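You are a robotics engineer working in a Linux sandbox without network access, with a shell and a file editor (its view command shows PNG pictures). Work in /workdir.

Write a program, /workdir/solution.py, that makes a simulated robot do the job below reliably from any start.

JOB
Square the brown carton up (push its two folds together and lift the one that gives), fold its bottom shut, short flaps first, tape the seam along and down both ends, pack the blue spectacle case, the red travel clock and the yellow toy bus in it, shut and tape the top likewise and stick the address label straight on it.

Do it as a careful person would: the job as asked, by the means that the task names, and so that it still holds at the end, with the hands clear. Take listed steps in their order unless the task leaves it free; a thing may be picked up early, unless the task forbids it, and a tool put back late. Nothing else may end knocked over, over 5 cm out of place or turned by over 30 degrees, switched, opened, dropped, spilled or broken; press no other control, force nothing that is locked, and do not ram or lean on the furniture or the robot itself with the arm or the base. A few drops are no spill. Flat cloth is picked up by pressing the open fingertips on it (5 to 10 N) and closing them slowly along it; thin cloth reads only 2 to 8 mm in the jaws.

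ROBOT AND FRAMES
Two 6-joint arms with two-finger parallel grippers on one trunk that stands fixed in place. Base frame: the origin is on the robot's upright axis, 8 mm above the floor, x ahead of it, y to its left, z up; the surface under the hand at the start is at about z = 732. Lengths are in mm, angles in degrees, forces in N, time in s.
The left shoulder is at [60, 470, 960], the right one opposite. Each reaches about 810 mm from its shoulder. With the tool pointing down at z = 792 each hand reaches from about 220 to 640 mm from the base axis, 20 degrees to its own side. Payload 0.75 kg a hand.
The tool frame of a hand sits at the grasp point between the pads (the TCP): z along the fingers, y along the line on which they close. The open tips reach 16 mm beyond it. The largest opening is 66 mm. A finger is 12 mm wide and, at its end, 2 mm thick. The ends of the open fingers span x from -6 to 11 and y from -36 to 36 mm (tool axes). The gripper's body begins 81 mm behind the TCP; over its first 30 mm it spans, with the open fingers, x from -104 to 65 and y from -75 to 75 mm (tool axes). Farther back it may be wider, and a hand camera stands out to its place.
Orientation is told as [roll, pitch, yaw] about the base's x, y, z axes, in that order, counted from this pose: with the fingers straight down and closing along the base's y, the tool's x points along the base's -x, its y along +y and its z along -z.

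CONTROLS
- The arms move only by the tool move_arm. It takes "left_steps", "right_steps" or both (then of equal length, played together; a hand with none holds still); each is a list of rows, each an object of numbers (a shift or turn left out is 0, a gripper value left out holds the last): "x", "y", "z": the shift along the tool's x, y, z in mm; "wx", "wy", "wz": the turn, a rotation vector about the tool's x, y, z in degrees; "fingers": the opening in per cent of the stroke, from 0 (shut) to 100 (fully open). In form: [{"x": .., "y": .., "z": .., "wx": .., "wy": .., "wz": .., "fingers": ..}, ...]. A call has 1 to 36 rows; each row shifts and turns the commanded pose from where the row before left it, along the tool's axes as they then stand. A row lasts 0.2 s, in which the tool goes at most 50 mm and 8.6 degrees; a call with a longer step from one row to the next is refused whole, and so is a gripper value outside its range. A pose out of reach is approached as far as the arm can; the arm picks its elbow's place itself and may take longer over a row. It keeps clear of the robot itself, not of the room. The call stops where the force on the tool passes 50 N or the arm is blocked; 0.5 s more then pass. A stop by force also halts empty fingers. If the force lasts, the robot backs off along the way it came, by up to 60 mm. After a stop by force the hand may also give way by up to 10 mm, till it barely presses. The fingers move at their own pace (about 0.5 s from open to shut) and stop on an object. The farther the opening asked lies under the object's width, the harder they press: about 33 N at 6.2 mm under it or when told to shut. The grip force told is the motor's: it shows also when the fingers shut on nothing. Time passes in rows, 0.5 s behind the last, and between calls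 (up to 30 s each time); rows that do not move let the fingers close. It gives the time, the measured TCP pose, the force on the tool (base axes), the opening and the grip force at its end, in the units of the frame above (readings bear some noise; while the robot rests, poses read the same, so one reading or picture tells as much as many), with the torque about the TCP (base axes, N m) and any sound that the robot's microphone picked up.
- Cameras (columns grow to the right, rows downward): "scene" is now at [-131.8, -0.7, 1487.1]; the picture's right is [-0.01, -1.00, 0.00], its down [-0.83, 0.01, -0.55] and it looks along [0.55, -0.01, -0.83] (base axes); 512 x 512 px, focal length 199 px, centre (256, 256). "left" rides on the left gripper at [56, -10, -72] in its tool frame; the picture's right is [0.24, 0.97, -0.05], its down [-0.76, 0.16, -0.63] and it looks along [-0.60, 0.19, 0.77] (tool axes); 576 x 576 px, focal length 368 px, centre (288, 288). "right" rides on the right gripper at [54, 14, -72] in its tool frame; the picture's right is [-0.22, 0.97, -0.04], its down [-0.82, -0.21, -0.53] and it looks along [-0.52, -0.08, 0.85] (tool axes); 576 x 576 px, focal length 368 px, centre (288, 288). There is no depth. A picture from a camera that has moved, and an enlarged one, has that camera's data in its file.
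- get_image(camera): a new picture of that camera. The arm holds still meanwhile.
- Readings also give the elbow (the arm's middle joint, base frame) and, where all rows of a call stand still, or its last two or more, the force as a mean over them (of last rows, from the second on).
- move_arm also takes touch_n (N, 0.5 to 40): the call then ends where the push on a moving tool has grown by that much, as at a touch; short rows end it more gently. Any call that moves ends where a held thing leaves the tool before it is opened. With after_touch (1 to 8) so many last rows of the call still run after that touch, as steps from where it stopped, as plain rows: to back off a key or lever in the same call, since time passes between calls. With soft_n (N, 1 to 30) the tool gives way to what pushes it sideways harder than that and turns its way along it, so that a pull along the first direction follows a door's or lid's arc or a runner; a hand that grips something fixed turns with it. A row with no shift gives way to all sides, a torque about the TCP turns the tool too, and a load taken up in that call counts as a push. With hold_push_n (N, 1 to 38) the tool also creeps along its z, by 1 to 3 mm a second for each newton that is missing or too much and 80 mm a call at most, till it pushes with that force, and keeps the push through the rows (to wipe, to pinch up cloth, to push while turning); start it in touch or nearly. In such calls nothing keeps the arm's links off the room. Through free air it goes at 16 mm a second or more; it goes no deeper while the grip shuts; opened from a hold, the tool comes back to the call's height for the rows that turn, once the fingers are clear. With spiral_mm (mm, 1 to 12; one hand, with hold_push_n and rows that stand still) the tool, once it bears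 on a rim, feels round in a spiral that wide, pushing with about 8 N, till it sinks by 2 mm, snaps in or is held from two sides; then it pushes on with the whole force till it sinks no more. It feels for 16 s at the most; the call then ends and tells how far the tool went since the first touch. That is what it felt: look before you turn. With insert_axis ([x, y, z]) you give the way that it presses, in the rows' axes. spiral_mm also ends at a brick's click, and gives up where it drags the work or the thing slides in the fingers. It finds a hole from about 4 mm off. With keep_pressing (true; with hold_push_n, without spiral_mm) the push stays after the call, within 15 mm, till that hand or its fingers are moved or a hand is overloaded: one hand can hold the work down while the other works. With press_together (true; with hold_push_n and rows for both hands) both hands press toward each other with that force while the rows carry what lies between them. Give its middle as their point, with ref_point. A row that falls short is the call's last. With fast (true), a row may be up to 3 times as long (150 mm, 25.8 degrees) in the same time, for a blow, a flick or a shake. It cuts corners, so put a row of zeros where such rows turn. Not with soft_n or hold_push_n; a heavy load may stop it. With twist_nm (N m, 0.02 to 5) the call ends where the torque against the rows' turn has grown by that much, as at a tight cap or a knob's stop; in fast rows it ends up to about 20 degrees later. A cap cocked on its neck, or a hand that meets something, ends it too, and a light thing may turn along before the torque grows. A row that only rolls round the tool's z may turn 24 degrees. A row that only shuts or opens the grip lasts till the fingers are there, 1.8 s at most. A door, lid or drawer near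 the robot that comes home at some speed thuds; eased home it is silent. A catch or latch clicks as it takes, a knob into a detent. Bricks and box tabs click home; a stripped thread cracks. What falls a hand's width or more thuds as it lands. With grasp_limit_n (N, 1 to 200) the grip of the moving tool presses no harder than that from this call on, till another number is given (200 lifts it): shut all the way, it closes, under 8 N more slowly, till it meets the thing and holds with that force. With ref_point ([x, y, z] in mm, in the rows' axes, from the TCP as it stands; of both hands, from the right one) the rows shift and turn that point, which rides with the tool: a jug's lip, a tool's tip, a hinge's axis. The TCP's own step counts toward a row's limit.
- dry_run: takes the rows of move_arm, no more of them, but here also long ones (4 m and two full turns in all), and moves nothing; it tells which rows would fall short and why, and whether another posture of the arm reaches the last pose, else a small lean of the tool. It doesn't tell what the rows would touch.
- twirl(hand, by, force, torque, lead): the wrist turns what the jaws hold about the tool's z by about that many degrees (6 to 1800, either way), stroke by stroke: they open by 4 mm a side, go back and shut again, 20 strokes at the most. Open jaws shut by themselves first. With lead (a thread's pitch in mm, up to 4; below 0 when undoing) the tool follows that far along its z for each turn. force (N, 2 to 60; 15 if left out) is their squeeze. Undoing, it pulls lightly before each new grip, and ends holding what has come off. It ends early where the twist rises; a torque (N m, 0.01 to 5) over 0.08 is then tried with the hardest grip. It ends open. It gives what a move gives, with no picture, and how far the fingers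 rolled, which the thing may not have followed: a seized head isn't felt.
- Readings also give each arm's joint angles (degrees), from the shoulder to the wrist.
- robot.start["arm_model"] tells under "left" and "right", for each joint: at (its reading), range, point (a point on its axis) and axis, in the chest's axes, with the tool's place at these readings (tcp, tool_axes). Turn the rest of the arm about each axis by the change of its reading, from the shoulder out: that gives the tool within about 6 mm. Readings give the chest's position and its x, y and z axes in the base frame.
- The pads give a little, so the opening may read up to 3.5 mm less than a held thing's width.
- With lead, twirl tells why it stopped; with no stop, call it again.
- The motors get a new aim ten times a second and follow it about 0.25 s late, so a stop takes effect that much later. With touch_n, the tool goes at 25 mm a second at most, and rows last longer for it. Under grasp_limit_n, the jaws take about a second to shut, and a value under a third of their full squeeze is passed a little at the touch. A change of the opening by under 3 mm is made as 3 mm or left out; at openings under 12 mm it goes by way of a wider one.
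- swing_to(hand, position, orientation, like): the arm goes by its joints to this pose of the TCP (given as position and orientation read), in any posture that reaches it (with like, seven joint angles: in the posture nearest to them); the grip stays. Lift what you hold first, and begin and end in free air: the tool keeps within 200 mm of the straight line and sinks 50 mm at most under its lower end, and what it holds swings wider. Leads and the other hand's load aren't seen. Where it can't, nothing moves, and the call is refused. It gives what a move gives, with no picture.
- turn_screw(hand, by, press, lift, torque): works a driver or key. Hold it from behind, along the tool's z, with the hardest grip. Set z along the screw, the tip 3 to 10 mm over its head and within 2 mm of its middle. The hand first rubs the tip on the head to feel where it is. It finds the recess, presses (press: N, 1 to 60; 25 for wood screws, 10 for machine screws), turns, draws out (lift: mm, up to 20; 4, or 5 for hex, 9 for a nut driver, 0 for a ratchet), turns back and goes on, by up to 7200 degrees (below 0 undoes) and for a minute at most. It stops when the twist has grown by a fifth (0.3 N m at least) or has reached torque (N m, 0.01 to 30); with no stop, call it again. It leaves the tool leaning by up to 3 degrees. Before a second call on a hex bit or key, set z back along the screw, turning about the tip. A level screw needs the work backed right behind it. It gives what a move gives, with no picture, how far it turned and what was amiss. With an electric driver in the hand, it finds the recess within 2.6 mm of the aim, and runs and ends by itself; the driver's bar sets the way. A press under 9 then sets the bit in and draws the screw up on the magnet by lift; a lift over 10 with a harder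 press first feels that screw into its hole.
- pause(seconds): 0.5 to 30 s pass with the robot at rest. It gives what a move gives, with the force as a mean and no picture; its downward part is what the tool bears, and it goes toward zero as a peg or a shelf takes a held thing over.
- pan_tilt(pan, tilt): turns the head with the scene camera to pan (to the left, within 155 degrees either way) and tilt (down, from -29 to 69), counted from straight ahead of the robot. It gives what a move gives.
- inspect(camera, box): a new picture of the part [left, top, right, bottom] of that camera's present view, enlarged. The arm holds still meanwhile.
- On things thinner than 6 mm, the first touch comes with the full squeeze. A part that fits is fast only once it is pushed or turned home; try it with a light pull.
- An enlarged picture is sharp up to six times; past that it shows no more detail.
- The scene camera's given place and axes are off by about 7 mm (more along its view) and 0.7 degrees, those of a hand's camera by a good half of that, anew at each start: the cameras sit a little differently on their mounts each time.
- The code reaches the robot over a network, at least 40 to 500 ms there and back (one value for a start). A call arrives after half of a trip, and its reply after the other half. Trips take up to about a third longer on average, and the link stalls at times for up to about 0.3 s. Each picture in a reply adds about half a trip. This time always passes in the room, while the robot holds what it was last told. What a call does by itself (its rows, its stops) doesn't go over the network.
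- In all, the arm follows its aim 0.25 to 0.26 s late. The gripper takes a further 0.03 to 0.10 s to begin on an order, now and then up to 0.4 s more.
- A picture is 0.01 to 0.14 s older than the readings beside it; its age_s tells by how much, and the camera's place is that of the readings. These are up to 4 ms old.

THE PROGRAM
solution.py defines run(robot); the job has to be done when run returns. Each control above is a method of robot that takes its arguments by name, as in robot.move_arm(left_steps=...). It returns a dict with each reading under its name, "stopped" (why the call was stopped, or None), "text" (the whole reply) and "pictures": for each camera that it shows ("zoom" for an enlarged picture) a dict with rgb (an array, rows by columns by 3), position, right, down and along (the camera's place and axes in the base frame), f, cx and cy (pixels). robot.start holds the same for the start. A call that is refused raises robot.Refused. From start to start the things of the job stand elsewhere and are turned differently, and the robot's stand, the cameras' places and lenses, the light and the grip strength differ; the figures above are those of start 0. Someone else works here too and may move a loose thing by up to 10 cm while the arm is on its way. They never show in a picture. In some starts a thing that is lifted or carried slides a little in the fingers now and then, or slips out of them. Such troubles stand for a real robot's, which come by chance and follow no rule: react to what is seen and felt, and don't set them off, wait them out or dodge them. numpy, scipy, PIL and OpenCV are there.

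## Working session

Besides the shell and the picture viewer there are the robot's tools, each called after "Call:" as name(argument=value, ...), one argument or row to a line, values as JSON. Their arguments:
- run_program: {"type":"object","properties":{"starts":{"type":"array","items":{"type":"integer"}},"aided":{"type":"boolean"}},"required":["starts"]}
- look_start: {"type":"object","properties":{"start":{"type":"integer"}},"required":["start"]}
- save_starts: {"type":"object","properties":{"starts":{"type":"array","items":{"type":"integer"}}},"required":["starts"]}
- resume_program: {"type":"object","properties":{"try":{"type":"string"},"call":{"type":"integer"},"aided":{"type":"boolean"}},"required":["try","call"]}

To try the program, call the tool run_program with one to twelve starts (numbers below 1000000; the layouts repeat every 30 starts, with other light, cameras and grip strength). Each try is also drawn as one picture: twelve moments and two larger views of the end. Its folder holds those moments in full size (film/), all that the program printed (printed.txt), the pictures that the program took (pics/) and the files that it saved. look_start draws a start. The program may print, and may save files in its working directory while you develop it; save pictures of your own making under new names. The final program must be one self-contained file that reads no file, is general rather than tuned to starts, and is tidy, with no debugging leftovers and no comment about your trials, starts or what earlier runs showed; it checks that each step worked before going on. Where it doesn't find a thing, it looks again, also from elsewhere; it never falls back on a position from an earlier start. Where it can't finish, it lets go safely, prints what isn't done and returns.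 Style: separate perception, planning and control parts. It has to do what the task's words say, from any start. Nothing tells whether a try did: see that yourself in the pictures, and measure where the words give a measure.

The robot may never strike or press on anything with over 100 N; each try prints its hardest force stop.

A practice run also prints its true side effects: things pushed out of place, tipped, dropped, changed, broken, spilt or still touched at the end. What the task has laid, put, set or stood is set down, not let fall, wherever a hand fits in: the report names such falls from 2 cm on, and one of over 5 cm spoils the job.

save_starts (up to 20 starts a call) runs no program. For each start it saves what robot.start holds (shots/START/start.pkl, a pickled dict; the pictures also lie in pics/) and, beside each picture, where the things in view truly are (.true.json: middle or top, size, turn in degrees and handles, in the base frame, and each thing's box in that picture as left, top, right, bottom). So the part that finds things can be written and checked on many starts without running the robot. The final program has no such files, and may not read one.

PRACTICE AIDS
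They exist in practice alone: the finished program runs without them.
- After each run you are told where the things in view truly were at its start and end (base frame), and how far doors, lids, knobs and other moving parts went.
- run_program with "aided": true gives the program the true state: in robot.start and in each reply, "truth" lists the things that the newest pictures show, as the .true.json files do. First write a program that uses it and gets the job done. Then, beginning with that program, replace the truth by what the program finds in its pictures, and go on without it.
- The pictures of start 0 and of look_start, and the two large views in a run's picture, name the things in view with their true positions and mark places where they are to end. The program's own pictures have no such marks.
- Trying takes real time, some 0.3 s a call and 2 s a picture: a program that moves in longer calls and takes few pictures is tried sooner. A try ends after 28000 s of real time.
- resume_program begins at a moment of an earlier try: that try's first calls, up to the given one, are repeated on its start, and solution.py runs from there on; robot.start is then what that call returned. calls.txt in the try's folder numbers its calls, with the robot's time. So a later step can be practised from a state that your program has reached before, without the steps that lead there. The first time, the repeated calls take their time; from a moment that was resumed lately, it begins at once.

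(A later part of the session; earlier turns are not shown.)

```bash
cd /workdir && cat > src/g_scene.py <<'E'
# ======================================================================================
# Perception: the whole scene
# ======================================================================================

ITEMS = (CASE, BUS, CLOCK)


class Scene:
    """Where everything was last seen. `view(point, reach)` takes a picture."""

    def __init__(self, calibration, view):
        self.calibration, self.view = calibration, view
        self.things, self.carton, self.feeder = {}, None, None

    @property
    def table(self):
        return self.calibration.table

    def edge_distance(self, points):
        """How far inside the table's edges each point lies."""
        return (TABLE.high - np.abs(self.things[TABLE].pose.local(points)))[..., :2].min(-1)

    def places(self, middle, reach, step):
        places = area(vec(*middle[:2], self.table), reach, reach, step)
        return places[self.edge_distance(places) > 10]

    def fixtures(self):
        """Boxes round all that has to stay where it is, but for the gun."""
        leaflet = self.things[LEAFLET].pose
        board = Box(leaflet @ Pose(np.zeros(3), rot_y(25)), vec(-3, -213, -60), vec(150, 213, 296))
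        return [board, self.feeder, ROBOT_PLATE]

    def boxes(self, but=()):
        return self.fixtures() + [self.things[kind].box for kind in (GUN, *ITEMS)
                                  if kind in self.things and kind not in but]

    def top(self, lowered=0.0):
        return Box(upright(0, 0, self.table - lowered, 0), vec(-2e3, -2e3, -500), vec(2e3, 2e3, 0))

    def survey(self):
        """Find everything on the table; gives the name of the first thing that is not found, or None."""
        def spot(x, y):
            return vec(x, y, self.table)

        def find(finder, kind, places):
            self.things[kind] = thing = finder.find(kind, places)
            if thing and kind is LABEL:
                self.feeder = Box(thing.pose, vec(-36, -60, 0), vec(86, 60, FEEDER_HEIGHT))
            if thing and kind is not TABLE:
                for each in (whole, left, right):
                    each.ignore(thing.solids() + [self.feeder.corners()] if kind is LABEL else thing.solids())
            return thing

        whole, left, right = (Finder(self.view(point, reach), point) for point, reach in
                              ((spot(450, -200), 780), (spot(420, 100), 380), (spot(420, -420), 460)))
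        if not find(whole, LEAFLET, area(spot(660, -320), 200, 340, 8)):
            return LEAFLET.name
        if not find(whole, TABLE, area(spot(580, -220), 130, 200, 8)):
            return TABLE.name
        for finder, kind in ((left, LABEL), (left, CASE), (left, CLOCK), (left, BUS), (right, GUN)):
            if not find(finder, kind, self.places(finder.near, 400, 6)):
                return kind.name
        self.carton = match_carton(right.edges, Carton.flat(upright(*spot(380, -120), -90)), 250, 60, 0, 0)
        return None if right.edges.quality(self.carton.lines(right.picture))[0] > 0.15 else 'carton'

    def look_for(self, kind, reach=130):
        """Find a thing again within some mm of where it was."""
        old = self.things[kind]
        finder = Finder(self.view(old.middle, reach + 0.4 * old.size[0]), old.middle)
        finder.ignore(self.carton.solids())
        thing = finder.find(kind, self.places(old.middle, reach, 5))
        if thing:
            self.things[kind] = thing
        return thing

    def look_at_carton(self, guess, reach=42, turn=16, shear=10, bend=0):
        """Find the carton near a guess, else farther from it."""
        picture = self.view(guess.middle, 270)
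        edges = Edges(picture, guess.middle)
        for wider in (1, 3):
            carton = match_carton(edges, guess, wider * reach, wider * turn, shear, bend)
            quality, length = edges.quality(carton.lines(picture))
            if quality > 0.24 and length > 600:
                self.carton = carton
                return carton
        return None


E
cat > src/h_plan.py <<'E'
# ======================================================================================
# Planning: room for an arm
# ======================================================================================

def around(*ranges):
    """All combinations of some values, each range given with its best value first; the best come first."""
    ranks = grid(*[np.arange(len(values)) for values in ranges])
    order = np.argsort(((ranks / np.maximum(ranks.max(0), 2)) ** 2).sum(1), kind='stable')
    return [tuple(values[k] for values, k in zip(ranges, rank)) for rank in ranks[order]]


def either_way(reach, step):
    return sorted(steps(reach, step), key=abs)


def best_of(options, slack):
    """The first option with ample slack (1), else the one with the most, or None if none has any."""
    best, most = None, 0.0
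    for option in options:
        value = slack(option)
        if value >= 1:
            return option
        if value > most:
            best, most = option, value
    return best


class Room:
    """What one arm, with its hand and a load (points in tool axes), has to keep clear of."""

    BERTH = 30.0

    def __init__(self, side, boxes, width=WIDEST, load=()):
        self.arm, self.blocks = Kinematics(side), Blocks(boxes)
        self.hand = np.vstack([hand_points(round(width)), *load])

    def gaps(self, q):
        tool, joints, _ = self.arm.chain(q)
        ends = link_box(joints[2], joints[3], 32).corners()
        forearm = np.linspace(ends[::2], ends[1::2], 8).reshape(-1, 3)
        return self.blocks.gaps(np.vstack([tool.at(self.hand), forearm]))

    def slack(self, poses, gap=12.0):
        """1 or more where all poses are well within reach and clear by the gap, 0 or less where one is not at all."""
        angles = [self.arm.inverse(pose) for pose in poses]
        slack = min(map(self.arm.margin, angles)) / 12
        if slack <= 0 or np.abs(np.diff(angles, axis=0)).max(initial=0) > 120:
            return 0.0
        return min(slack, min(self.gaps(q).min() for q in angles) / gap)

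    def choose(self, options, gap=12.0):
        """The best of some lists of poses."""
        return best_of(options, lambda poses: self.slack(poses, gap))

    def _raised(self, q, shift):
        raised = self.arm.inverse(self.arm.forward(q).shifted(shift), q)
        raised[2] = max(raised[2], CRANK + 20)
        return raised if self.arm.margin(raised) > 0 and np.abs(raised - q).max() < 60 else vec(*raised[:3], *q[3:])

    def _detours(self, start, goal):
        yield []
        for lift in (50, 100, 170, 250):
            first, last = self._raised(start, lift * UP), self._raised(goal, lift * UP)
            yield from ([last], [first], [first, last])
        chance = np.random.default_rng(0)
        for _ in range(150):
            first, middle, last = (self._raised(q, chance.uniform((-spread, -spread, 0), (spread, spread, 2 * spread)))
                                   for q, spread in ((start, 60), ((start + goal) / 2, 170), (goal, 60)))
            yield [first, middle, last]

    def _spaced(self, corners):
        path = []
        for a, b in zip(corners, corners[1:]):
            poses = [self.arm.forward(q) for q in np.linspace(a, b, 5)]
            rows = max(np.max(np.divide(p.gap(n), (32, 6.4))) for p, n in zip(poses, poses[1:])) * 4
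            path += list(np.linspace(a, b, int(max(rows, np.abs(b - a).max() / 12)) + 2)[1:])
        return path

    def route(self, start, pose):
        """Poses that lead from some joint angles to a pose, giving all things a berth."""
        goal = self.arm.inverse(pose)
        ends = [(self.arm.forward(q).p, self.gaps(q)) for q in (start, goal)]

        def is_clear(q, slope):
            here = self.arm.forward(q).p
            needed = np.min([gaps - 5 + slope * norm(here - end) for end, gaps in ends], 0)
            return (self.gaps(q) >= np.minimum(needed, self.BERTH)).all()

        for slope in (0.25, 0.0):
            for detour in self._detours(start, goal):
                path = self._spaced([start, *detour, goal])
                if all(is_clear(q, slope) for q in path):
                    return [self.arm.forward(q) for q in path]
        raise Trouble(f'there is no free way for the {self.arm.side} hand')


E
cat > src/i_plan_steps.py <<'E'
# ======================================================================================
# Planning: where the hands go in each step
# ======================================================================================

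PARKED = {'left': tip_pose((250, 440, 1030), tool_axes(0, 10)),
          'right': tip_pose((270, -530, 1110), tool_axes(-15, 30))}
# Fingertips (x, y, z, facing, lean, roll) of the left and the right hand as they are shown to the camera.
SHOWN = [((400, 120, 880, 120, 20, 120), (360, -180, 880, 90, 20, 130)),
         ((330, 90, 880, 180, 20, 170), (320, -370, 880, 90, 20, 140)),
         ((300, -80, 880, -90, 40, -130), (300, -480, 880, 60, 40, 130)),
         ((250, 50, 1000, -150, 60, -170), (320, -200, 1000, 120, 20, 150)),
         ((390, 140, 880, -120, 40, -150), (250, -80, 1000, 90, 60, 140)),
         ((240, 190, 1000, -90, 20, -130), (350, -90, 880, 90, 40, 130)),
         ((300, 250, 880, -90, 40, -140), (260, -130, 1000, -120, 20, -120)),
         ((300, -60, 880, -90, 40, -130), (310, -510, 880, -120, 0, -70))]


def plan_touch(scene, side, near):
    """A pose with the shut fingers on a free spot of the table."""
    places = scene.places(near, 200, 25)
    places = places[scene.edge_distance(places) > 50]
    room = Room(side, scene.boxes() + [scene.carton.box], 0)
    return room.choose(([tip_pose(place, tool_axes(-45 * SIDES[side], 5))]
                        for place in sorted(places, key=lambda place: norm(place[:2] - near))), 35)


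class FoldGrip(namedtuple('FoldGrip', 'side lean roll')):
    """The upper edges of the open fingertips, set into one of the lying carton's two folds."""

    def edge(self, tool):
        return tool.at((8.2 if self.roll else -1.7, 0, TIP[2]))

    def pose(self, carton, back=0.0, up=0.0):
        sign = SIDES[self.side]
        fold = carton.tube.at(-sign * (LENGTH * EX + WIDTH * carton.across) / 2)
        fold[2] = max(fold[2], carton.base.p[2] + 10 * sin(self.lean))
        axes = tool_axes(carton.base.yaw + 90 - 90 * sign, self.lean, self.roll)
        return Pose(fold - self.edge(Pose(np.zeros(3), axes)) + carton.base.R @ (-sign * back, 0, up), axes)


FOLD_GRIPS = {'left': [FoldGrip('left', lean, 0) for lean in (28, 32, 36)],
              'right': [FoldGrip('right', 20, 180), FoldGrip('right', 28, 0), FoldGrip('right', 15, 180)]}
BACKSTOP = FoldGrip('left', 46, 0)
HALF_OPEN, PAST_SQUARE, OVERBENT = 65.0, 97.0, 135.0


def plan_opening(carton, boxes):
    """How each hand takes its fold of the lying carton, or None."""
    shapes = [carton._replace(corner=corner) for corner in (carton.corner, 35, HALF_OPEN)]
    if Blocks([ROBOT_PLATE]).gaps(edge_points(shapes[1].box.corners())).min() < 10:
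        return None
    grips = {}
    for side, options in FOLD_GRIPS.items():
        room = Room(side, boxes)
        grips[side] = best_of(options, lambda grip: room.slack([grip.pose(carton, 12), *map(grip.pose, shapes)], 8))
        if not grips[side]:
            return None
    return grips


def plan_lift_by_flap(carton, boxes):
    """Poses in which the right hand nears and pinches the lying carton's upper flap, or None."""
    def option(turn, tilt, roll):
        axes = tool_axes(carton.base.yaw + 90, 90 - tilt, roll) @ rot_y(turn)
        grasp = tip_pose(carton.rim.at(WIDTH / 2 * carton.across + (0, 8, 26)), axes)
        return [grasp.shifted(carton.tube.R @ (0, 0, 60)), grasp]

    return Room('right', boxes, 50).choose(option(*values) for values in
                                           around(either_way(30, 15), (25, 35), (-90, 90)))


def plan_bending_place(scene, carton, right, boxes):
    """The carton moved to where there is room to bend it past square and to pick it up, or None."""
    rooms = {side: Room(side, boxes) for side in SIDES}

    def slack(moved):
        shapes = [moved._replace(corner=corner) for corner in (HALF_OPEN, PAST_SQUARE, OVERBENT)]
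        outline = np.vstack([edge_points(solid, 40) for shape in shapes for solid in shape.solids()])
        value = min(rooms['left'].slack([BACKSTOP.pose(moved)]), rooms['right'].slack(list(map(right.pose, shapes))),
                    rooms['left'].blocks.gaps(outline).min() / 8, scene.edge_distance(moved.middle) / 100)
        return value if value > 0 and plan_lift_by_flap(shapes[1], boxes) else 0.0

    return best_of((carton._replace(base=carton.base @ upright(x, y, 0, turn)) for x, y, turn in
                    around((0, 30, 60, 90, -30), either_way(60, 30), either_way(15, 15))), slack)


E
cat > src/n_hands.py <<'E'
class Worker:
    """The skills that the steps of the job share: going about safely, and looking again."""

    HEAD = (-15, 53)

    def __init__(self, robot):
        self.rig = Rig(robot)
        self.arms = self.rig.arms
        self.scene = Scene(self.rig.calibration, self.rig.view)

    def room(self, side, width=WIDEST, load=(), but=(), carton=True):
        """The room that the things on the table and the other arm leave for one arm."""
        other = self.arms[OTHER[side]]
        boxes = self.scene.boxes(but) + [self.scene.top()] + hand_boxes(other.pose) + other.links(other.q)
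        return Room(side, boxes + [self.scene.carton.box] * carton, width, load)

    def travel(self, side, pose, width=None, push=NO_PUSH, **room):
        """Take a hand through free air to a pose."""
        arm = self.arms[side]
        for _ in range(3):
            path = self.room(side, max(arm.width, width or 0), **room).route(arm.q, pose)
            arm.trim = np.zeros(6)
            arrived = self.rig.move(**{side: [Goal(step, width, push) for step in path]})
            if arrived and (arm.sure or self.rig.swing(side, pose, push)):
                return
        raise Trouble(f'the {side} hand does not get to its place')

    def settle(self, *sides, within=0.8):
        """Take out what free hands still lack of their aims."""
        for _ in range(3):
            off = [side for side in sides if norm(self.arms[side].shortfall) > within]
            if off:
                for side in off:
                    self.arms[side].trim = self.arms[side].trim + self.arms[side].q_aim - self.arms[side].q_read
                self.rig.move(rest=1, **{side: Goal(push=self.arms[side].push) for side in off})

    def shift(self, shifts, width=None, **options):
        """Move hands straight by so much from where they are meant to be."""
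        return self.rig.move(**options, **{side: Goal(self.arms[side].aim.shifted(shift), width)
                                           for side, shift in shifts.items()})

    def park(self, *sides):
        for side in sides:
            if self.arms[side].pose.gap(PARKED[side])[0] > 20:
                self.travel(side, PARKED[side])

    def from_elsewhere(self, look, free_hands=()):
        """Repeat a look till it finds something: with the hands out of the way, then with the head turned."""
        found = look()
        if not found:
            self.park(*free_hands)
            for pan in (14, -14, 0):
                self.rig.turn_head(self.HEAD[0] + pan, self.HEAD[1])
                found = found or look()
        return found

    def find(self, kind, free_hands=SIDES):
        thing = self.scene.look_for(kind) or self.from_elsewhere(lambda: self.scene.look_for(kind, 320), free_hands)
        if not thing:
            raise Trouble(f'the {kind.name} is nowhere to be seen')
        return thing

    def find_carton(self, guess, free_hands=SIDES, **latitude):
        self.scene.carton = guess
        carton = self.from_elsewhere(lambda: self.scene.look_at_carton(guess, **latitude), free_hands)
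        if not carton:
            raise Trouble('the carton is not to be seen in the shape that it should have')
        return carton

    def survey(self):
        if not self.from_elsewhere(lambda: self.scene.survey() is None):
            raise Trouble(f'the {self.scene.survey()} is nowhere to be seen')

    def show_fingers(self):
        """Show the fingertips to the head's camera in several postures."""
        seen = dict.fromkeys(SIDES, 0)
        for pair in SHOWN:
            poses = {side: tip_pose(place[:3], tool_axes(*place[3:])) for side, place in zip(SIDES, pair)}
            poses = {side: pose for side, pose in poses.items()
                     if Room(side, self.scene.boxes()).gaps(self.arms[side].inverse(pose)).min() > 25}
            if len(poses) < 2 or min(seen.values()) >= 5:
                continue
            for side in sorted(SIDES, key=lambda s: SIDES[s] * (self.arms[s].pose.p - poses[s].p)[1]):
                self.travel(side, poses[side], WIDEST)
            left, right = (arm.tip for arm in self.arms.values())
            picture = self.rig.raw_view((left + right) / 2, norm(left - right) / 2 + 100)
            for side, arm in self.arms.items():
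                seen[side] += self.rig.calibration.see_fingers(picture, side, arm.q_read, arm.width)
        if min(seen.values()) < 2:
            raise Trouble('the fingertips are not to be seen')
        self.rig.calibration.solve()

    def touch_table(self, side, near):
        arm, plan = self.arms[side], plan_touch(self.scene, side, near)
        if not plan:
            return
        above = 12 if self.rig.calibration.touches else 32
        self.travel(side, plan[0].shifted(45 * UP), 0)
        self.settle(side, within=2)
        for height in range(above, -40, -6):
            self.rig.move(**{side: plan[0].shifted(height * UP)})
            if arm.shortfall[2] < -5:
                self.rig.calibration.touches.append((side, arm.q_read))
                self.rig.calibration.solve()
                break
        self.rig.move(**{side: plan[0].shifted(45 * UP)})

    def get_ready(self):
        """Find the things, and bring camera, arms and table into one frame."""
        for side in SIDES:
            self.rig.swing(side, PARKED[side])
        self.rig.turn_head(*self.HEAD)
        self.survey()
        self.show_fingers()
        for side, places in (('right', ((380, -40), (330, -480))), ('left', ((330, 260), (340, 0)))):
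            for near in places:
                self.touch_table(side, near)
            self.park(side)
        if not self.rig.calibration.touches:
            raise Trouble('the table is not to be felt')
        self.survey()


E
cat > src/p_job.py <<'E'
# ======================================================================================
# The job
# ======================================================================================

class Squaring(Worker):
    """Opening the flat carton into a square tube."""

    def drag(self, shift):
        """Slide the flat carton over the table under the right hand's fingertips."""
        carton = self.scene.carton
        spot = carton.base.at((105, 0, 10))
        room = Room('right', self.scene.boxes())
        start, end = room.choose([tip_pose(spot + s, tool_axes(45, lean, roll)) for s in (0 * shift, shift)]
                                 for lean, roll in around((0, -10, 10, -20), either_way(90, 45)))
        self.travel('right', start.shifted(30 * UP), WIDEST)
        self.rig.move(step=10, right=[Goal(start, None, -7 * UP), Goal(end, None, 3 * unit(shift) - 7 * UP),
                                      Goal(end), Goal(end.shifted(60 * UP))])
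        self.find_carton(carton._replace(base=carton.base.shifted(shift)), shear=0)

    def press_folds(self, grips, shapes, force, down=0.0, step=10):
        """Lead the folds through some shapes of the carton while pushing them together."""
        goals = {side: [] for side in grips}
        for shape in shapes:
            push = force * shape.tube.R @ unit(LENGTH * EX + WIDTH * shape.across)
            pushes = {'left': push * (1, 1, 0) - 3 * UP, 'right': -push - down * UP}
            for side, grip in grips.items():
                goals[side].append(Goal(grip.pose(shape), None, pushes[side]))
        return self.rig.move(step=step, rest=1, **goals)

    def fold_span(self, grips):
        return norm(np.subtract(*(grip.edge(self.arms[side].pose) for side, grip in grips.items())))

    def square_up(self):
        carton = self.find_carton(self.scene.carton, shear=0)
        grips = plan_opening(carton, self.scene.boxes())
        log('grips', grips)
        if not grips:
            raise Trouble('no room')
        for side, grip in grips.items():
            self.travel(side, grip.pose(carton, 12, 30), WIDEST)
        self.rig.move(step=10, left=Goal(grips['left'].pose(carton, 10), None, -3 * UP), right=grips['right'].pose(carton, 10))
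        self.settle('right', within=0.6)
        self.rig.move(step=3, left=Goal(grips['left'].pose(carton, -2), None, -3 * UP), right=grips['right'].pose(carton, -2))
        self.press_folds(grips, [carton], 6, step=4)
        log('span', self.fold_span(grips))
        for force in (8, 12, 16, 20, 24, 28, 32, 36):
            ok = self.press_folds(grips, [carton._replace(corner=25)], force, step=6)
            log('force', force, 'span', self.fold_span(grips))
            if not ok or self.fold_span(grips) < LENGTH + WIDTH - 5:
                break
        print('gave at', force, ok)
        self.rig.view(carton.middle, 260)
        self.press_folds(grips, [carton._replace(corner=c) for c in (25, 35, 45, 55, HALF_OPEN)], 9)
        log('span', self.fold_span(grips))
        self.rig.view(carton.middle, 260)
        carton = plan_bending_place(self.scene, carton, grips['right'], self.scene.boxes())
        log('bend place', f0(carton.base.p), carton.base.yaw)
        grips['left'] = BACKSTOP
        self.press_folds(grips, [carton._replace(corner=c) for c in (HALF_OPEN, 75, 85, PAST_SQUARE)], 7, 2)
        log('span', self.fold_span(grips))
        self.rig.view(carton.middle, 260)
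        self.press_folds(grips, [carton._replace(corner=PAST_SQUARE)], 4, 12)
        self.rig.move(left=[BACKSTOP.pose(carton, 5, 20), BACKSTOP.pose(carton, 30, 90), BACKSTOP.pose(carton, 130, 130)])
        self.rig.view(carton.middle, 260)
        del grips['left']
        self.press_folds(grips, [carton._replace(corner=c) for c in (110, 122, OVERBENT)], 4, 10)
        self.rig.view(carton.middle, 260)
        self.rig.move(step=10, right=[grips['right'].pose(carton._replace(corner=c), 0, up) for c, up in ((125, 0), (110, 0), (95, 5), (90, 50))])
        carton = self.find_carton(carton._replace(corner=88), shear=20)
        print('corner', carton.corner, truth_line(self.rig.robot.fresh))


E
cat >> src/z_dev.py <<'E'

class _P(pickle.Pickler):
    def persistent_id(s,o):
        if isinstance(o,Spy): return 'robot'
        if isinstance(o,Kind) or (isinstance(o,type) and globals().get(o.__name__) is o): return next(k for k,v in globals().items() if v is o)
class _U(pickle.Unpickler):
    def persistent_load(s,k): return s.spy if k=='robot' else globals()[k]
def checkpoint(job,name):
    with open(f'cp_{name}.pkl','wb') as f: _P(f).dump((job.rig.robot.n,job.__dict__))
    log(f'== {name} done #{job.rig.robot.n} t={job.rig.robot.t:.0f}')
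_look=Scene.look_at_carton; _quality=Edges.quality
def _quality2(s,l):
    r=_quality(s,l); s.last=r; Edges.last=r; return r
def _look2(s,*a,**k):
    c=_look(s,*a,**k); pickle.dump([[tuple(x.base),*x[1:]] for x in (a[0],c or a[0])]+[k],open(f'p{s.view.__self__.robot.n:03d}.fit','wb'))
    log('  carton q=%.2f len=%.0f'%Edges.last,*((f0(c.panels()[0].corners().mean(0)),'yaw %.1f corner %.1f'%(c.base.yaw,c.corner),f0(c.flaps)) if c else ('NONE',))); return c
Scene.look_at_carton=_look2; Edges.quality=_quality2
def run(robot):
    import io, traceback
    spy=Spy(robot); job=Job(spy)
    if STATE:
        u=_U(io.BytesIO(zlib.decompress(base64.b64decode(STATE)))); u.spy=spy; spy.n,d=u.load(); job.__dict__.update(d)
    for name in DEV_STEPS:
        try: (getattr(job,name) if hasattr(job,name) else lambda: globals()[name](job))()
        except Exception as e:
            log(traceback.format_exc()); print('FAILED',name,f'#{spy.n}',repr(e)[:150]); break
        checkpoint(job,name)
E
cat > build.py <<'E'
"""build.py final | build.py step,step,... [RUN CHECKPOINT] [extra.py]"""
import sys,glob,zlib,base64,re
a=sys.argv[1:]; extra=''.join(open(x).read() for x in a if x.endswith('.py')); a=[x for x in a if not x.endswith('.py')]
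s=''.join(open(f).read() for f in sorted(glob.glob('/workdir/src/[a-y]_*.py')))
if a[0]!='final':
    st=''
    if len(a)>1:
        d=glob.glob(f'/workdir/runs/{a[1]}')[0]; st=base64.b64encode(zlib.compress(open(f'{d}/cp_{a[2]}.pkl','rb').read())).decode()
        print(d,re.findall(f'== {a[2]} done (#\\d+)',open(d+'/log.txt').read()))
    s+=open('/workdir/src/z_dev.py').read()+extra+f'\nSTATE={st!r}\n'
    if ':' in a[0]:
        lo,hi=a[0].split(':'); s+=f'_N=[n for n,_ in Job.STEPS]\nDEV_STEPS=_N[_N.index({lo!r}) if {lo!r} else 0:_N.index({hi!r})+1 if {hi!r} else None]\n'
    else: s+=f'DEV_STEPS={a[0].split(",")!r}\n'
open('/workdir/solution.py','w').write(s.rstrip()+'\n'); compile(s,'solution.py','exec')
E
echo 'Job = Squaring' > src/y_main.py
python3 - <<'E'
def sub(f,a,b):
    s=open('/workdir/src/'+f).read(); assert a in s,(f,a); open('/workdir/src/'+f,'w').write(s.replace(a,b))
sub('b_robot.py',"TOOL_DOWN =","OTHER = {'left': 'right', 'right': 'left'}\nTOOL_DOWN =")
sub('b_robot.py',"def edge_points(",'''def hand_boxes(tool):
    fingers = ((-22, -55, -81), (20, 55, TIP[2]))
    return [Box(tool, vec(*low), vec(*high)) for low, high in HAND_BLOCKS + [fingers]]


def edge_points(''')
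sub('c_picture.py',"        self.table = None\n","        self.table = 738.0      # a rough guess till the first touch\n")
sub('e_things.py',"        self.picture, self.edges, self.colours = picture, Edges(picture, near), Colours(picture)","        self.picture, self.near = picture, near\n        self.edges, self.colours = Edges(picture, near), Colours(picture)")
sub('m_control.py',"self.q_aim, self.moving, self.push = self.q_read, np.zeros(6), NO_PUSH","self.q_aim, self.moving, self.trim, self.push = self.q_read, np.zeros(6), np.zeros(6), NO_PUSH")
sub('m_control.py',"return self.forward(q + self.lead(q, moving, push))","return self.forward(q + self.lead(q, moving, push) + self.trim)")
sub('m_control.py',"def swing(self, side, pose):","def swing(self, side, pose, push=NO_PUSH):")
sub('m_control.py',"arm.lead(q, moving, NO_PUSH))","arm.lead(q, moving, push))")
sub('m_control.py',"arm.command, arm.sure, arm.q_aim, arm.moving = command, True, q, moving","arm.command, arm.sure, arm.q_aim, arm.moving, arm.push = command, True, q, moving, push")
sub('m_control.py',"""        self.wide_view = Picture.from_reply(self.robot.get_image(camera='scene')['pictures']['scene'])""","""        self.wide_view = Picture.from_reply(self.robot.get_image(camera='scene')['pictures']['scene'])
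        self.wide_view.rgb = np.zeros_like(self.wide_view.rgb)""")
sub('m_control.py',"""        reply = self.robot.inspect(camera='scene', box=[left, top, left + 2 * half, top + 2 * half])""","""        reply = self._take(self.robot.inspect(camera='scene', box=[left, top, left + 2 * half, top + 2 * half]))""")
E
cat > dev/sub.py <<'E'
def sub(f,a,b,n=1):
    import glob
    f=glob.glob('/workdir/src/'+f+'*')[0]; s=open(f).read(); assert s.count(a)>=1 and (n==0 or s.count(a)==n),(f,s.count(a),a); open(f,'w').write(s.replace(a,b))
def between(f,a,b,new):
    import glob
    f=glob.glob('/workdir/src/'+f+'*')[0]; s=open(f).read(); i=s.index(a); j=s.index(b,i+1) if b else len(s); open(f,'w').write(s[:i]+new+s[j:])
E
grep -n "def zoom" -A6 dev/base.py | cut -c1-200; grep -n "def snap" -A4 dev/base.py | cut -c1-200; head -c 600 runs/047_start1/calls.txt
```

```text
30:def zoom(robot, pic, P, half_mm, name, cam='scene'):
31-    c = project(pic, P); h = half_mm * pic['f'] / ((np.asarray(P) - pic['position']) @ pic['along'])
32-    n = pic['rgb'].shape[0]
33-    box = [int(max(0, c[0]-h)), int(max(0, c[1]-h)), int(min(n, c[0]+h)), int(min(n, c[1]+h))]
34-    r = robot.inspect(camera=cam, box=box)
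35-    p = sv(r, name); print(name, box, p['rgb'].shape, p['f'], p['cx'], p['cy'], p['along'])
36-    return r
--
169:    def zoom(s, P, half, name):
170-        pic = s.scene
171-        c = project(pic, P); hh = half * pic['f'] / ((np.asarray(P) - pic['position']) @ pic['along'])
172-        box = [int(max(0, c[0]-hh)), int(max(0, c[1]-hh)), int(min(512, c[0]+hh)), int(min(512, c[1]+hh))]
173-        return sv(s.take(s.robot.inspect(camera='scene', box=box)), name)
174-up=np.array([0,0,1.])
175-def cs(a): return np.cos(np.radians(a))
164:    def snap(s, cam, name):
165-        r = s.take(s.robot.get_image(camera=cam)); p = sv(r, name)
166-        if cam == 'scene': s.scene = p
167-        else: pickle.dump({**p, 'r': {k: v for k, v in s.r.items() if k not in ('pictures',)}}, open(f'{name}.pkl', 'wb'))
168-        return p
1 2.5 s swing_to
2 4.2 s swing_to
3 5.3 s pan_tilt
4 6.4 s pause
5 6.4 s get_image
6 6.5 s inspect
7 6.7 s inspect
8 6.9 s inspect
9 7.2 s inspect
10 10.3 s move_arm
11 10.3 s inspect
12 12.9 s move_arm
13 12.9 s inspect
14 15.7 s move_arm
15 15.7 s inspect
16 18.1 s move_arm
17 18.1 s inspect
18 20.3 s move_arm
19 20.3 s inspect
20 22.9 s move_arm
21 22.9 s inspect
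22 26.1 s move_arm
23 26.1 s inspect
24 29.5 s move_arm
25 29.6 s inspect
26 32.5 s swing_to
27 35.4 s swing_to
28 37.4 s pan_tilt
```

```bash
cd /workdir && python3 - <<'E'
import sys; sys.path.insert(0,'dev')
from sub import *
sub('m_',"""
        self.wide_view.rgb = np.zeros_like(self.wide_view.rgb)""","")
sub('z_',"def checkpoint(job,name):\n","def checkpoint(job,name):\n    job.rig.wide_view.rgb=job.rig.wide_view.rgb[:,:1]*0\n")
E
cat > dev/mkdb.py <<'E'
import sys; sys.path.insert(0,'/workdir/dev')
from lib import *
DB={}; ims=[]
for s in range(30):
    st=pickle.load(open(f'/workdir/shots/{s}/start.pkl','rb')); T=layout(s); z=T['brown carton']['foot_top_z'][0]
    p=Picture.from_reply(st['pictures']['scene']); cal=Calibration()
    p.hidden=p.cover([x for h in SIDES for x in Arm(h,cal,st).solids()]+[Box(ROBOT_PLATE.pose, vec(-60, *ROBOT_PLATE.low[1:]), ROBOT_PLATE.high).corners()],4)
    F=Finder(p,vec(450,-200,z)); d={'z':z}
    for k in (LEAFLET,TABLE,GUN): k.least=-1
    for n,k,a in (('LEAFLET',LEAFLET,area((660,-320,z),200,340,8)),('TABLE',TABLE,area((580,-220,z),130,200,8)),('GUN',GUN,area((450,-600,z),230,240,6))):
        t=F.find(k,a); d[n]=(*t.pose.p[:2],t.pose.yaw,1,1)
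        if k is LEAFLET: F.ignore(t.solids())
    for n,m,k in (('CASE','blue spectacle case',CASE),('BUS','yellow toy bus',BUS),('CLOCK','red travel clock',CLOCK)):
        if m in T: t=T[m]; d[n]=(*t['centre'][:2],t['yaw'],t['size'][0]/2/k.high[0],t['size'][2]/k.high[2])
        else: k.least=-1; t=F.find(k,area((450,120,z),220,300,5)); d[n]=(*t.pose.p[:2],t.pose.yaw,1,1); print(s,n,'seen',round(t.score,2))
    t=T.get('address label') or T['label feeder']; d['LABEL']=(*t['centre'][:2],wrap(t['yaw']+90,180),1,1)
    if 'address label' not in T: print(s,'no label',t); d['LABEL']=(*(vec(*t['centre'])-25*rot_z(wrap(t['yaw'],90))[:,0])[:2],wrap(t['yaw'],90),1,1)
    c=T['brown carton']; d['carton']=(*upright(*c['centre'],c['yaw']).at((-105,0,0))[:2],c['yaw'])
    DB[s]=d; im=p.rgb.copy()
    for n in d:
        if n.isupper(): v=d[n]; draw(im,p,Thing(globals()[n],upright(v[0],v[1],z,v[2]),vec(v[3],v[3],v[4]),0).lines(p))
    ims.append(im[120:330,130:460])
pickle.dump(DB,open('/workdir/dev/db.pkl','wb')); montage(ims,6)
E
python3 dev/mkdb.py
cat > dev/sim.py <<'E'
"""kinematic dry run on the true layouts: sim.py STEPS STARTS [-v]"""
import sys,time,traceback,types; sys.path.insert(0,'/workdir/dev')
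import lib
from lib import *
DB=pickle.load(open('/workdir/dev/db.pkl','rb')); V='-v' in sys.argv
lib.log=print if V else (lambda *a:None); lib.truth_line=lambda T:''; lib.print=lib.log
Kinematics.lead=lambda s,q,m,p:np.zeros(6)
class Fake:
    class Refused(Exception): pass
    def __init__(s,st):
        s.start=pickle.load(open(f'/workdir/shots/{st}/start.pkl','rb')); s.fresh={}; s.rows=0; s.notes=[]; s.z=DB[st]['z']
        s.q={h:six(s.start[h+'_joint angles']) for h in SIDES}; s.p={h:Kinematics(h).forward(s.q[h]) for h in SIDES}; s.w=dict.fromkeys(SIDES,66.); s.start=s.rep()
    def rep(s):
        r=dict(s.start); r['pictures']=dict.fromkeys(('zoom','scene'),s.start['pictures']['scene']); r['stopped']=None; r['text']='heard: rip\nheard: snap'
        for h in SIDES:
            p=Kinematics(h).forward(s.q[h]); p=p.shifted(UP*max(0,s.z-p.at(TIP)[2]))
            r[h+'_position']=list(p.p); r[h+'_orientation']=list(Rotation.from_matrix(p.R@TOOL_DOWN).as_euler('xyz',degrees=True)); r[h+'_joint angles']=np.insert(s.q[h],2,0); r[h+'_gripper_width']=s.w[h]
        return r
    def where(s): return '>'.join(f.name for f in traceback.extract_stack() if '_all' in f.filename and f.name!='move')
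    def put(s,h,p,near,jump):
        K=Kinematics(h); q=K.inverse(p,near); s.p[h]=p
        if K.margin(q)<-3: s.notes.append(f'REACH {h} {s.where()}'); lib.log('reach',f0(q))
        elif jump and np.abs(q-s.q[h]).max()>35: s.notes.append(f'JUMP {h} {s.where()}')
        s.q[h]=q
    def swing_to(s,hand,position,orientation,like): s.put(hand,Pose(vec(*position),R_from_rpy(orientation)),six(like),False); return s.rep()
    def move_arm(s,**k):
        n=max(len(k.get(h+'_steps',[])) for h in SIDES); s.rows+=n+4
        for i in range(n):
            hs=[h for h in SIDES if h+'_steps' in k]
            for h in hs:
                r=k[h+'_steps'][i]; s.put(h,s.p[h]@Pose(vec(*[r.get(a,0) for a in 'xyz']),from_rotvec([r.get('w'+a,0) for a in 'xyz'])),s.q[h],True)
                if 'fingers' in r: s.w[h]=r['fingers']*.66
            if s.job.scene.feeder and i%2==(n-1)%2:
                for h in hs:
                    o=Kinematics(OTHER[h]); qo=s.q[OTHER[h]]; g=Room(h,s.job.scene.fixtures()+hand_boxes(o.forward(qo))[:4]+o.links(qo),s.w[h]).gaps(s.q[h])
                    if g.min()<2: s.notes.append(f"HIT {h} {'leaflet feeder plate rail motor bracket camera upper fore'.split()[g.argmin()]} {s.where()}")
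        return s.rep()
    def __getattr__(s,n): return lambda **k:s.rep()
def make(st):
    job=Job(Fake(st)); job.rig.robot.job=job; d=DB[st]; sc=job.scene; z=d['z']
    def survey():
        for n,v in d.items():
            if n.isupper(): k=getattr(lib,n); sc.things[k]=Thing(k,upright(v[0],v[1],z,v[2]),vec(v[3],v[3],v[4]),0)
        sc.feeder=Box(sc.things[LABEL].pose, vec(-36, -60, 0), vec(86, 60, FEEDER_HEIGHT)); sc.carton=Carton.flat(upright(*d['carton'][:2],z,d['carton'][2]))
    def look(guess,**k): sc.carton=guess; return guess
    sc.survey=survey; sc.look_for=lambda k,*a,**kw:sc.things[k]; sc.look_at_carton=look
    c=job.rig.calibration; c.table=z; c.see_fingers=lambda *a:True; c.solve=lambda:None
    job.rig.turn_head(0,0); survey()
    exec(open('/workdir/dev/stubs.py').read(),{**vars(lib),'job':job,'sc':sc})
    return job
def one(st):
    job=make(st); t=time.time(); names=sys.argv[1].split(','); out=''
    if ':' in names[0]:
        N=[n for n,_ in Job.STEPS]; lo,hi=names[0].split(':'); names=N[N.index(lo) if lo else 0:N.index(hi)+1 if hi else None]
    if names[0]!='get_ready': [job.rig.swing(h,PARKED[h]) for h in SIDES]
    for n in names:
        try: getattr(job,n)(); lib.log('==',n,f0(job.scene.carton.base.p[:2]),round(job.scene.carton.base.yaw))
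        except Trouble as e: out=f'TROUBLE {e} @'+'>'.join(f.name for f in traceback.extract_tb(e.__traceback__)[1:]); break
    c=job.scene.carton.base
    return f'{st} {time.time()-t:.0f}s sim{job.rig.robot.rows*.2:.0f} {f0([*c.p[:2],c.yaw])} {out} '+'; '.join(dict.fromkeys(job.rig.robot.notes))
if __name__=='__main__':
    import multiprocessing as mp
    S=range(30) if sys.argv[2]=='all' else eval(sys.argv[2]+',')
    for r in (map(one,S) if V else mp.Pool(2).imap(one,S)): print(r,flush=True)
E
echo > dev/stubs.py; export OMP_NUM_THREADS=1 OPENBLAS_NUM_THREADS=1; python3 dev/sim.py get_ready,square_up all
```

```text
0 1s sim114 [374, -99, -93]  
1 0s sim76 [298, -182, -58] TROUBLE no room @square_up 
2 0s sim77 [395, -80, -78] TROUBLE no room @square_up 
3 0s sim73 [362, -180, -88] TROUBLE no room @square_up 
4 0s sim79 [508, 44, -138] TROUBLE no room @square_up 
5 0s sim77 [358, -99, -89] TROUBLE no room @square_up 
6 1s sim79 [429, 33, -77] TROUBLE no room @square_up 
7 0s sim77 [437, -31, -83] TROUBLE no room @square_up 
8 1s sim111 [378, -135, -76]  
9 0s sim75 [321, -185, -81] TROUBLE no room @square_up 
10 0s sim72 [436, -71, -109] TROUBLE no room @square_up 
11 0s sim73 [331, -234, -103] TROUBLE no room @square_up 
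12 1s sim110 [324, -13, -84]  
13 0s sim74 [401, -138, -104] TROUBLE no room @square_up 
14 1s sim108 [402, -44, -77]  
15 0s sim75 [313, -322, -111] TROUBLE no room @square_up 
16 0s sim79 [527, -8, -108] TROUBLE no room @square_up 
17 0s sim74 [409, 14, -99] TROUBLE no room @square_up 
18 0s sim77 [406, -126, -96] TROUBLE no room @square_up 
19 0s sim77 [427, -8, -78] TROUBLE no room @square_up 
20 0s sim74 [431, -74, -72] TROUBLE no room @square_up multiprocessing.pool.RemoteTraceback: 
"""
Traceback (most recent call last):
  File "/workdir/dev/sim.py", line 57, in one
    try: getattr(job,n)(); lib.log('==',n,f0(job.scene.carton.base.p[:2]),round(job.scene.carton.base.yaw))
         ~~~~~~~~~~~~~~^^
  File "/workdir/tmp/_all.py", line 1455, in square_up
    log('bend place', f0(carton.base.p), carton.base.yaw)
                         ^^^^^^^^^^^
AttributeError: 'NoneType' object has no attribute 'base'
"""

The above exception was the direct cause of the following exception:

Traceback (most recent call last):
  File "/workdir/dev/sim.py", line 64, in <module>
    for r in (map(one,S) if V else mp.Pool(2).imap(one,S)): print(r,flush=True)
              ^^^^^^^^^^^^^^^^^^^^^^^^^^^^^^^^^^^^^^^^^^^
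AttributeError: 'NoneType' object has no attribute 'base'
```

```bash
cd /workdir && python3 build.py get_ready,square_up
```

```text
(no output)
```

Call:
run_program(
  starts=[0,8,12,14],
  aided=true,
)

```text
start 0: the program ran to its end; ended at 7 s after 6 calls; force stops 0; side effects: none; picture: runs/048_start0/film.png
truly, at the start (base frame, mm): brown carton middle [372.0, -144.0, 733.0], turned -93.0 degrees; blue spectacle case middle [333.0, 194.0, 751.0], turned -2.0 degrees; brown carton inside top [327.0, -141.0, 805.0], turned -93.0 degrees; red travel clock middle [341.0, 298.0, 744.0], turned -43.0 degrees; yellow toy bus middle [354.0, 102.0, 752.0], turned -39.0 degrees; address label middle [507.0, 48.0, 807.0], turned -120.0 degrees; brown carton left bottom flap middle [292.0, -104.0, 740.0], turned to 0.0 degrees (shut 90.0, open 0.0); brown carton front bottom flap middle [286.0, -139.0, 733.0], turned to 0.0 degrees (shut 90.0, open 0.0); label feeder middle [529.0, 35.0, 769.0], turned -120.0 degrees; brown carton left wall middle [374.0, -109.0, 740.0], turned to 2.0 degrees (shut 90.0, open 0.0); brown carton back bottom flap middle [277.0, -278.0, 742.0], turned to 0.0 degrees (shut 90.0, open 0.0); brown carton left top flap middle [456.0, -113.0, 740.0], turned to 0.0 degrees (shut 90.0, open 0.0); brown carton back wall middle [363.0, -283.0, 742.0], turned to 178.0 degrees (shut 90.0, open 0.0); brown carton front top flap middle [458.0, -149.0, 733.0], turned to 0.0 degrees (shut 90.0, open 0.0); brown carton back top flap middle [450.0, -288.0, 742.0], turned to 0.0 degrees (shut 90.0, open 0.0)
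truly, at the end (base frame, mm): brown carton middle [372.0, -144.0, 733.0], turned -93.0 degrees; blue spectacle case middle [333.0, 194.0, 751.0], turned -2.0 degrees; brown carton inside top [327.0, -141.0, 805.0], turned -93.0 degrees; red travel clock middle [341.0, 298.0, 744.0], turned -43.0 degrees; yellow toy bus middle [354.0, 102.0, 752.0], turned -39.0 degrees; address label middle [507.0, 48.0, 807.0], turned -120.0 degrees; red tape gun middle [409.0, -514.0, 761.0], turned 10.0 degrees
truly, parts that move: brown carton left bottom flap turns from 90 (shut) to 0 (open) degrees: 0 at the start, 0 to 0 on the way, 0 at the end; brown carton front bottom flap turns from 90 (shut) to 0 (open) degrees: 0 at the start, 0 to 0 on the way, 0 at the end; brown carton left wall turns from 90 (shut) to 0 (open) degrees: 2 at the start, 2 to 2 on the way, 2 at the end; brown carton back bottom flap turns from 90 (shut) to 0 (open) degrees: 0 at the start, 0 to 0 on the way, 0 at the end; brown carton left top flap turns from 90 (shut) to 0 (open) degrees: 0 at the start, 0 to 0 on the way, 0 at the end; brown carton back wall turns from 90 (shut) to 0 (open) degrees: 178 at the start, 178 to 178 on the way, 178 at the end; brown carton front top flap turns from 90 (shut) to 0 (open) degrees: 0 at the start, 0 to 0 on the way, 0 at the end; brown carton back top flap turns from 90 (shut) to 0 (open) degrees: 0 at the start, 0 to 0 on the way, 0 at the end
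FAILED get_ready #6 KeyError('left_orientation')

start 8: the program ran to its end; ended at 6 s after 6 calls; force stops 0; side effects: none; picture: runs/048_start8/film.png
truly, at the start (base frame, mm): blue spectacle case middle [570.0, 256.0, 751.0], turned 130.0 degrees; brown carton inside top [393.0, -150.0, 807.0], turned -91.0 degrees; red travel clock middle [433.0, 32.0, 746.0], turned 152.0 degrees; yellow toy bus middle [473.0, 128.0, 752.0], turned 114.0 degrees; address label middle [580.0, 30.0, 808.0], turned -97.0 degrees; brown carton left bottom flap middle [356.0, -114.0, 741.0], turned to 0.0 degrees (shut 90.0, open 0.0); brown carton front bottom flap middle [351.0, -149.0, 735.0], turned to 0.0 degrees (shut 90.0, open 0.0); brown carton left wall middle [438.0, -116.0, 741.0], turned to 2.0 degrees (shut 90.0, open 0.0); brown carton back bottom flap middle [348.0, -289.0, 744.0], turned to 0.0 degrees (shut 90.0, open 0.0); brown carton back wall middle [434.0, -291.0, 744.0], turned to 178.0 degrees (shut 90.0, open 0.0); brown carton left top flap middle [520.0, -118.0, 741.0], turned to 0.0 degrees (shut 90.0, open 0.0); brown carton front top flap middle [523.0, -153.0, 735.0], turned to 0.0 degrees (shut 90.0, open 0.0); brown carton back top flap middle [520.0, -293.0, 744.0], turned to 0.0 degrees (shut 90.0, open 0.0); label feeder middle [606.0, 27.0, 771.0], turned -97.0 degrees
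truly, at the end (base frame, mm): blue spectacle case middle [570.0, 256.0, 751.0], turned 130.0 degrees; brown carton inside top [393.0, -150.0, 807.0], turned -91.0 degrees; red travel clock middle [433.0, 32.0, 746.0], turned 152.0 degrees; yellow toy bus middle [473.0, 128.0, 752.0], turned 114.0 degrees; address label middle [580.0, 30.0, 808.0], turned -97.0 degrees; red tape gun middle [474.0, -637.0, 762.0], turned -48.0 degrees
truly, parts that move: brown carton left bottom flap turns from 90 (shut) to 0 (open) degrees: 0 at the start, 0 to 0 on the way, 0 at the end; brown carton front bottom flap turns from 90 (shut) to 0 (open) degrees: 0 at the start, 0 to 0 on the way, 0 at the end; brown carton left wall turns from 90 (shut) to 0 (open) degrees: 2 at the start, 2 to 2 on the way, 2 at the end; brown carton back bottom flap turns from 90 (shut) to 0 (open) degrees: 0 at the start, 0 to 0 on the way, 0 at the end; brown carton back wall turns from 90 (shut) to 0 (open) degrees: 178 at the start, 178 to 178 on the way, 178 at the end; brown carton left top flap turns from 90 (shut) to 0 (open) degrees: 0 at the start, 0 to 0 on the way, 0 at the end; brown carton front top flap turns from 90 (shut) to 0 (open) degrees: 0 at the start, 0 to 0 on the way, 0 at the end; brown carton back top flap turns from 90 (shut) to 0 (open) degrees: 0 at the start, 0 to 0 on the way, 0 at the end
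FAILED get_ready #6 KeyError('left_orientation')

start 12: the program ran to its end; ended at 7 s after 6 calls; force stops 0; side effects: none; picture: runs/048_start12/film.png
truly, at the start (base frame, mm): brown carton middle [365.0, -114.0, 743.0], turned -84.0 degrees; blue spectacle case middle [412.0, 321.0, 761.0], turned 117.0 degrees; brown carton inside top [320.0, -119.0, 815.0], turned -84.0 degrees; red travel clock middle [386.0, 110.0, 754.0], turned 55.0 degrees; yellow toy bus middle [562.0, 364.0, 762.0], turned -8.0 degrees; address label middle [594.0, 112.0, 817.0], turned -130.0 degrees; brown carton left wall middle [361.0, -79.0, 750.0], turned to 2.0 degrees (shut 90.0, open 0.0); brown carton left bottom flap middle [279.0, -88.0, 750.0], turned to 0.0 degrees (shut 90.0, open 0.0); brown carton front bottom flap middle [279.0, -124.0, 743.0], turned to 0.0 degrees (shut 90.0, open 0.0); brown carton left top flap middle [443.0, -70.0, 750.0], turned to 0.0 degrees (shut 90.0, open 0.0); brown carton front top flap middle [450.0, -104.0, 743.0], turned to 0.0 degrees (shut 90.0, open 0.0); brown carton back wall middle [380.0, -253.0, 752.0], turned to 178.0 degrees (shut 90.0, open 0.0); brown carton back bottom flap middle [295.0, -263.0, 752.0], turned to 0.0 degrees (shut 90.0, open 0.0); brown carton back top flap middle [466.0, -243.0, 752.0], turned to 0.0 degrees (shut 90.0, open 0.0); label feeder middle [614.0, 96.0, 779.0], turned -130.0 degrees; red tape gun middle [479.0, -459.0, 770.0], turned 8.0 degrees
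truly, at the end (base frame, mm): brown carton middle [365.0, -114.0, 743.0], turned -84.0 degrees; blue spectacle case middle [412.0, 321.0, 761.0], turned 117.0 degrees; brown carton inside top [320.0, -119.0, 815.0], turned -84.0 degrees; red travel clock middle [386.0, 110.0, 754.0], turned 55.0 degrees; yellow toy bus middle [562.0, 364.0, 762.0], turned -8.0 degrees; address label middle [594.0, 112.0, 817.0], turned -130.0 degrees; red tape gun middle [479.0, -459.0, 770.0], turned 8.0 degrees
truly, parts that move: brown carton left wall turns from 90 (shut) to 0 (open) degrees: 2 at the start, 2 to 2 on the way, 2 at the end; brown carton left bottom flap turns from 90 (shut) to 0 (open) degrees: 0 at the start, 0 to 0 on the way, 0 at the end; brown carton front bottom flap turns from 90 (shut) to 0 (open) degrees: 0 at the start, 0 to 0 on the way, 0 at the end; brown carton left top flap turns from 90 (shut) to 0 (open) degrees: 0 at the start, 0 to 0 on the way, 0 at the end; brown carton front top flap turns from 90 (shut) to 0 (open) degrees: 0 at the start, 0 to 0 on the way, 0 at the end; brown carton back wall turns from 90 (shut) to 0 (open) degrees: 178 at the start, 178 to 178 on the way, 178 at the end; brown carton back bottom flap turns from 90 (shut) to 0 (open) degrees: 0 at the start, 0 to 0 on the way, 0 at the end; brown carton back top flap turns from 90 (shut) to 0 (open) degrees: 0 at the start, 0 to 0 on the way, 0 at the end
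FAILED get_ready #6 KeyError('left_orientation')

start 14: the program ran to its end; ended at 7 s after 6 calls; force stops 0; side effects: none; picture: runs/048_start14/film.png
truly, at the start (base frame, mm): brown carton middle [376.0, -65.0, 737.0], turned -77.0 degrees; blue spectacle case middle [428.0, 314.0, 752.0], turned 45.0 degrees; brown carton inside top [333.0, -75.0, 809.0], turned -77.0 degrees; red travel clock middle [516.0, 237.0, 749.0], turned -53.0 degrees; yellow toy bus middle [358.0, 113.0, 755.0], turned -154.0 degrees; address label middle [542.0, 90.0, 810.0], turned -83.0 degrees; brown carton front bottom flap middle [292.0, -84.0, 737.0], turned to 0.0 degrees (shut 90.0, open 0.0); brown carton left bottom flap middle [288.0, -49.0, 743.0], turned to 0.0 degrees (shut 90.0, open 0.0); brown carton back bottom flap middle [323.0, -221.0, 746.0], turned to 0.0 degrees (shut 90.0, open 0.0); brown carton left wall middle [369.0, -31.0, 743.0], turned to 2.0 degrees (shut 90.0, open 0.0); brown carton back wall middle [407.0, -202.0, 746.0], turned to 178.0 degrees (shut 90.0, open 0.0); brown carton front top flap middle [461.0, -46.0, 737.0], turned to 0.0 degrees (shut 90.0, open 0.0); brown carton left top flap middle [449.0, -13.0, 743.0], turned to 0.0 degrees (shut 90.0, open 0.0); brown carton back top flap middle [491.0, -183.0, 746.0], turned to 0.0 degrees (shut 90.0, open 0.0); label feeder middle [568.0, 93.0, 773.0], turned -83.0 degrees
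truly, at the end (base frame, mm): brown carton middle [376.0, -65.0, 737.0], turned -77.0 degrees; blue spectacle case middle [428.0, 314.0, 752.0], turned 45.0 degrees; brown carton inside top [333.0, -75.0, 809.0], turned -77.0 degrees; red travel clock middle [516.0, 237.0, 749.0], turned -53.0 degrees; yellow toy bus middle [358.0, 113.0, 755.0], turned -154.0 degrees; address label middle [542.0, 90.0, 810.0], turned -83.0 degrees
truly, parts that move: brown carton front bottom flap turns from 90 (shut) to 0 (open) degrees: 0 at the start, 0 to 0 on the way, 0 at the end; brown carton left bottom flap turns from 90 (shut) to 0 (open) degrees: 0 at the start, 0 to 0 on the way, 0 at the end; brown carton back bottom flap turns from 90 (shut) to 0 (open) degrees: 0 at the start, 0 to 0 on the way, 0 at the end; brown carton left wall turns from 90 (shut) to 0 (open) degrees: 2 at the start, 2 to 2 on the way, 2 at the end; brown carton back wall turns from 90 (shut) to 0 (open) degrees: 178 at the start, 178 to 178 on the way, 178 at the end; brown carton front top flap turns from 90 (shut) to 0 (open) degrees: 0 at the start, 0 to 0 on the way, 0 at the end; brown carton left top flap turns from 90 (shut) to 0 (open) degrees: 0 at the start, 0 to 0 on the way, 0 at the end; brown carton back top flap turns from 90 (shut) to 0 (open) degrees: 0 at the start, 0 to 0 on the way, 0 at the end
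FAILED get_ready #6 KeyError('left_orientation')
```

```bash
cd /workdir && python3 - <<'E'
import sys; sys.path.insert(0,'dev')
from sub import *
sub('m_',"""reply = self._take(self.robot.inspect(camera='scene', box=[left, top, left + 2 * half, top + 2 * half]))""","""reply = self.robot.inspect(camera='scene', box=[left, top, left + 2 * half, top + 2 * half])""")
s=open('dev/sim.py').read()
s=s.replace("    def __getattr__(s,n)","    def inspect(s,**k): return {'pictures':s.rep()['pictures']}\n    get_image=inspect\n    def __getattr__(s,n)")
open('dev/sim.py','w').write(s)
E
python3 dev/sim.py get_ready,square_up 0; python3 build.py get_ready,square_up
```

```text
0 1s sim114 [374, -99, -93]  
```

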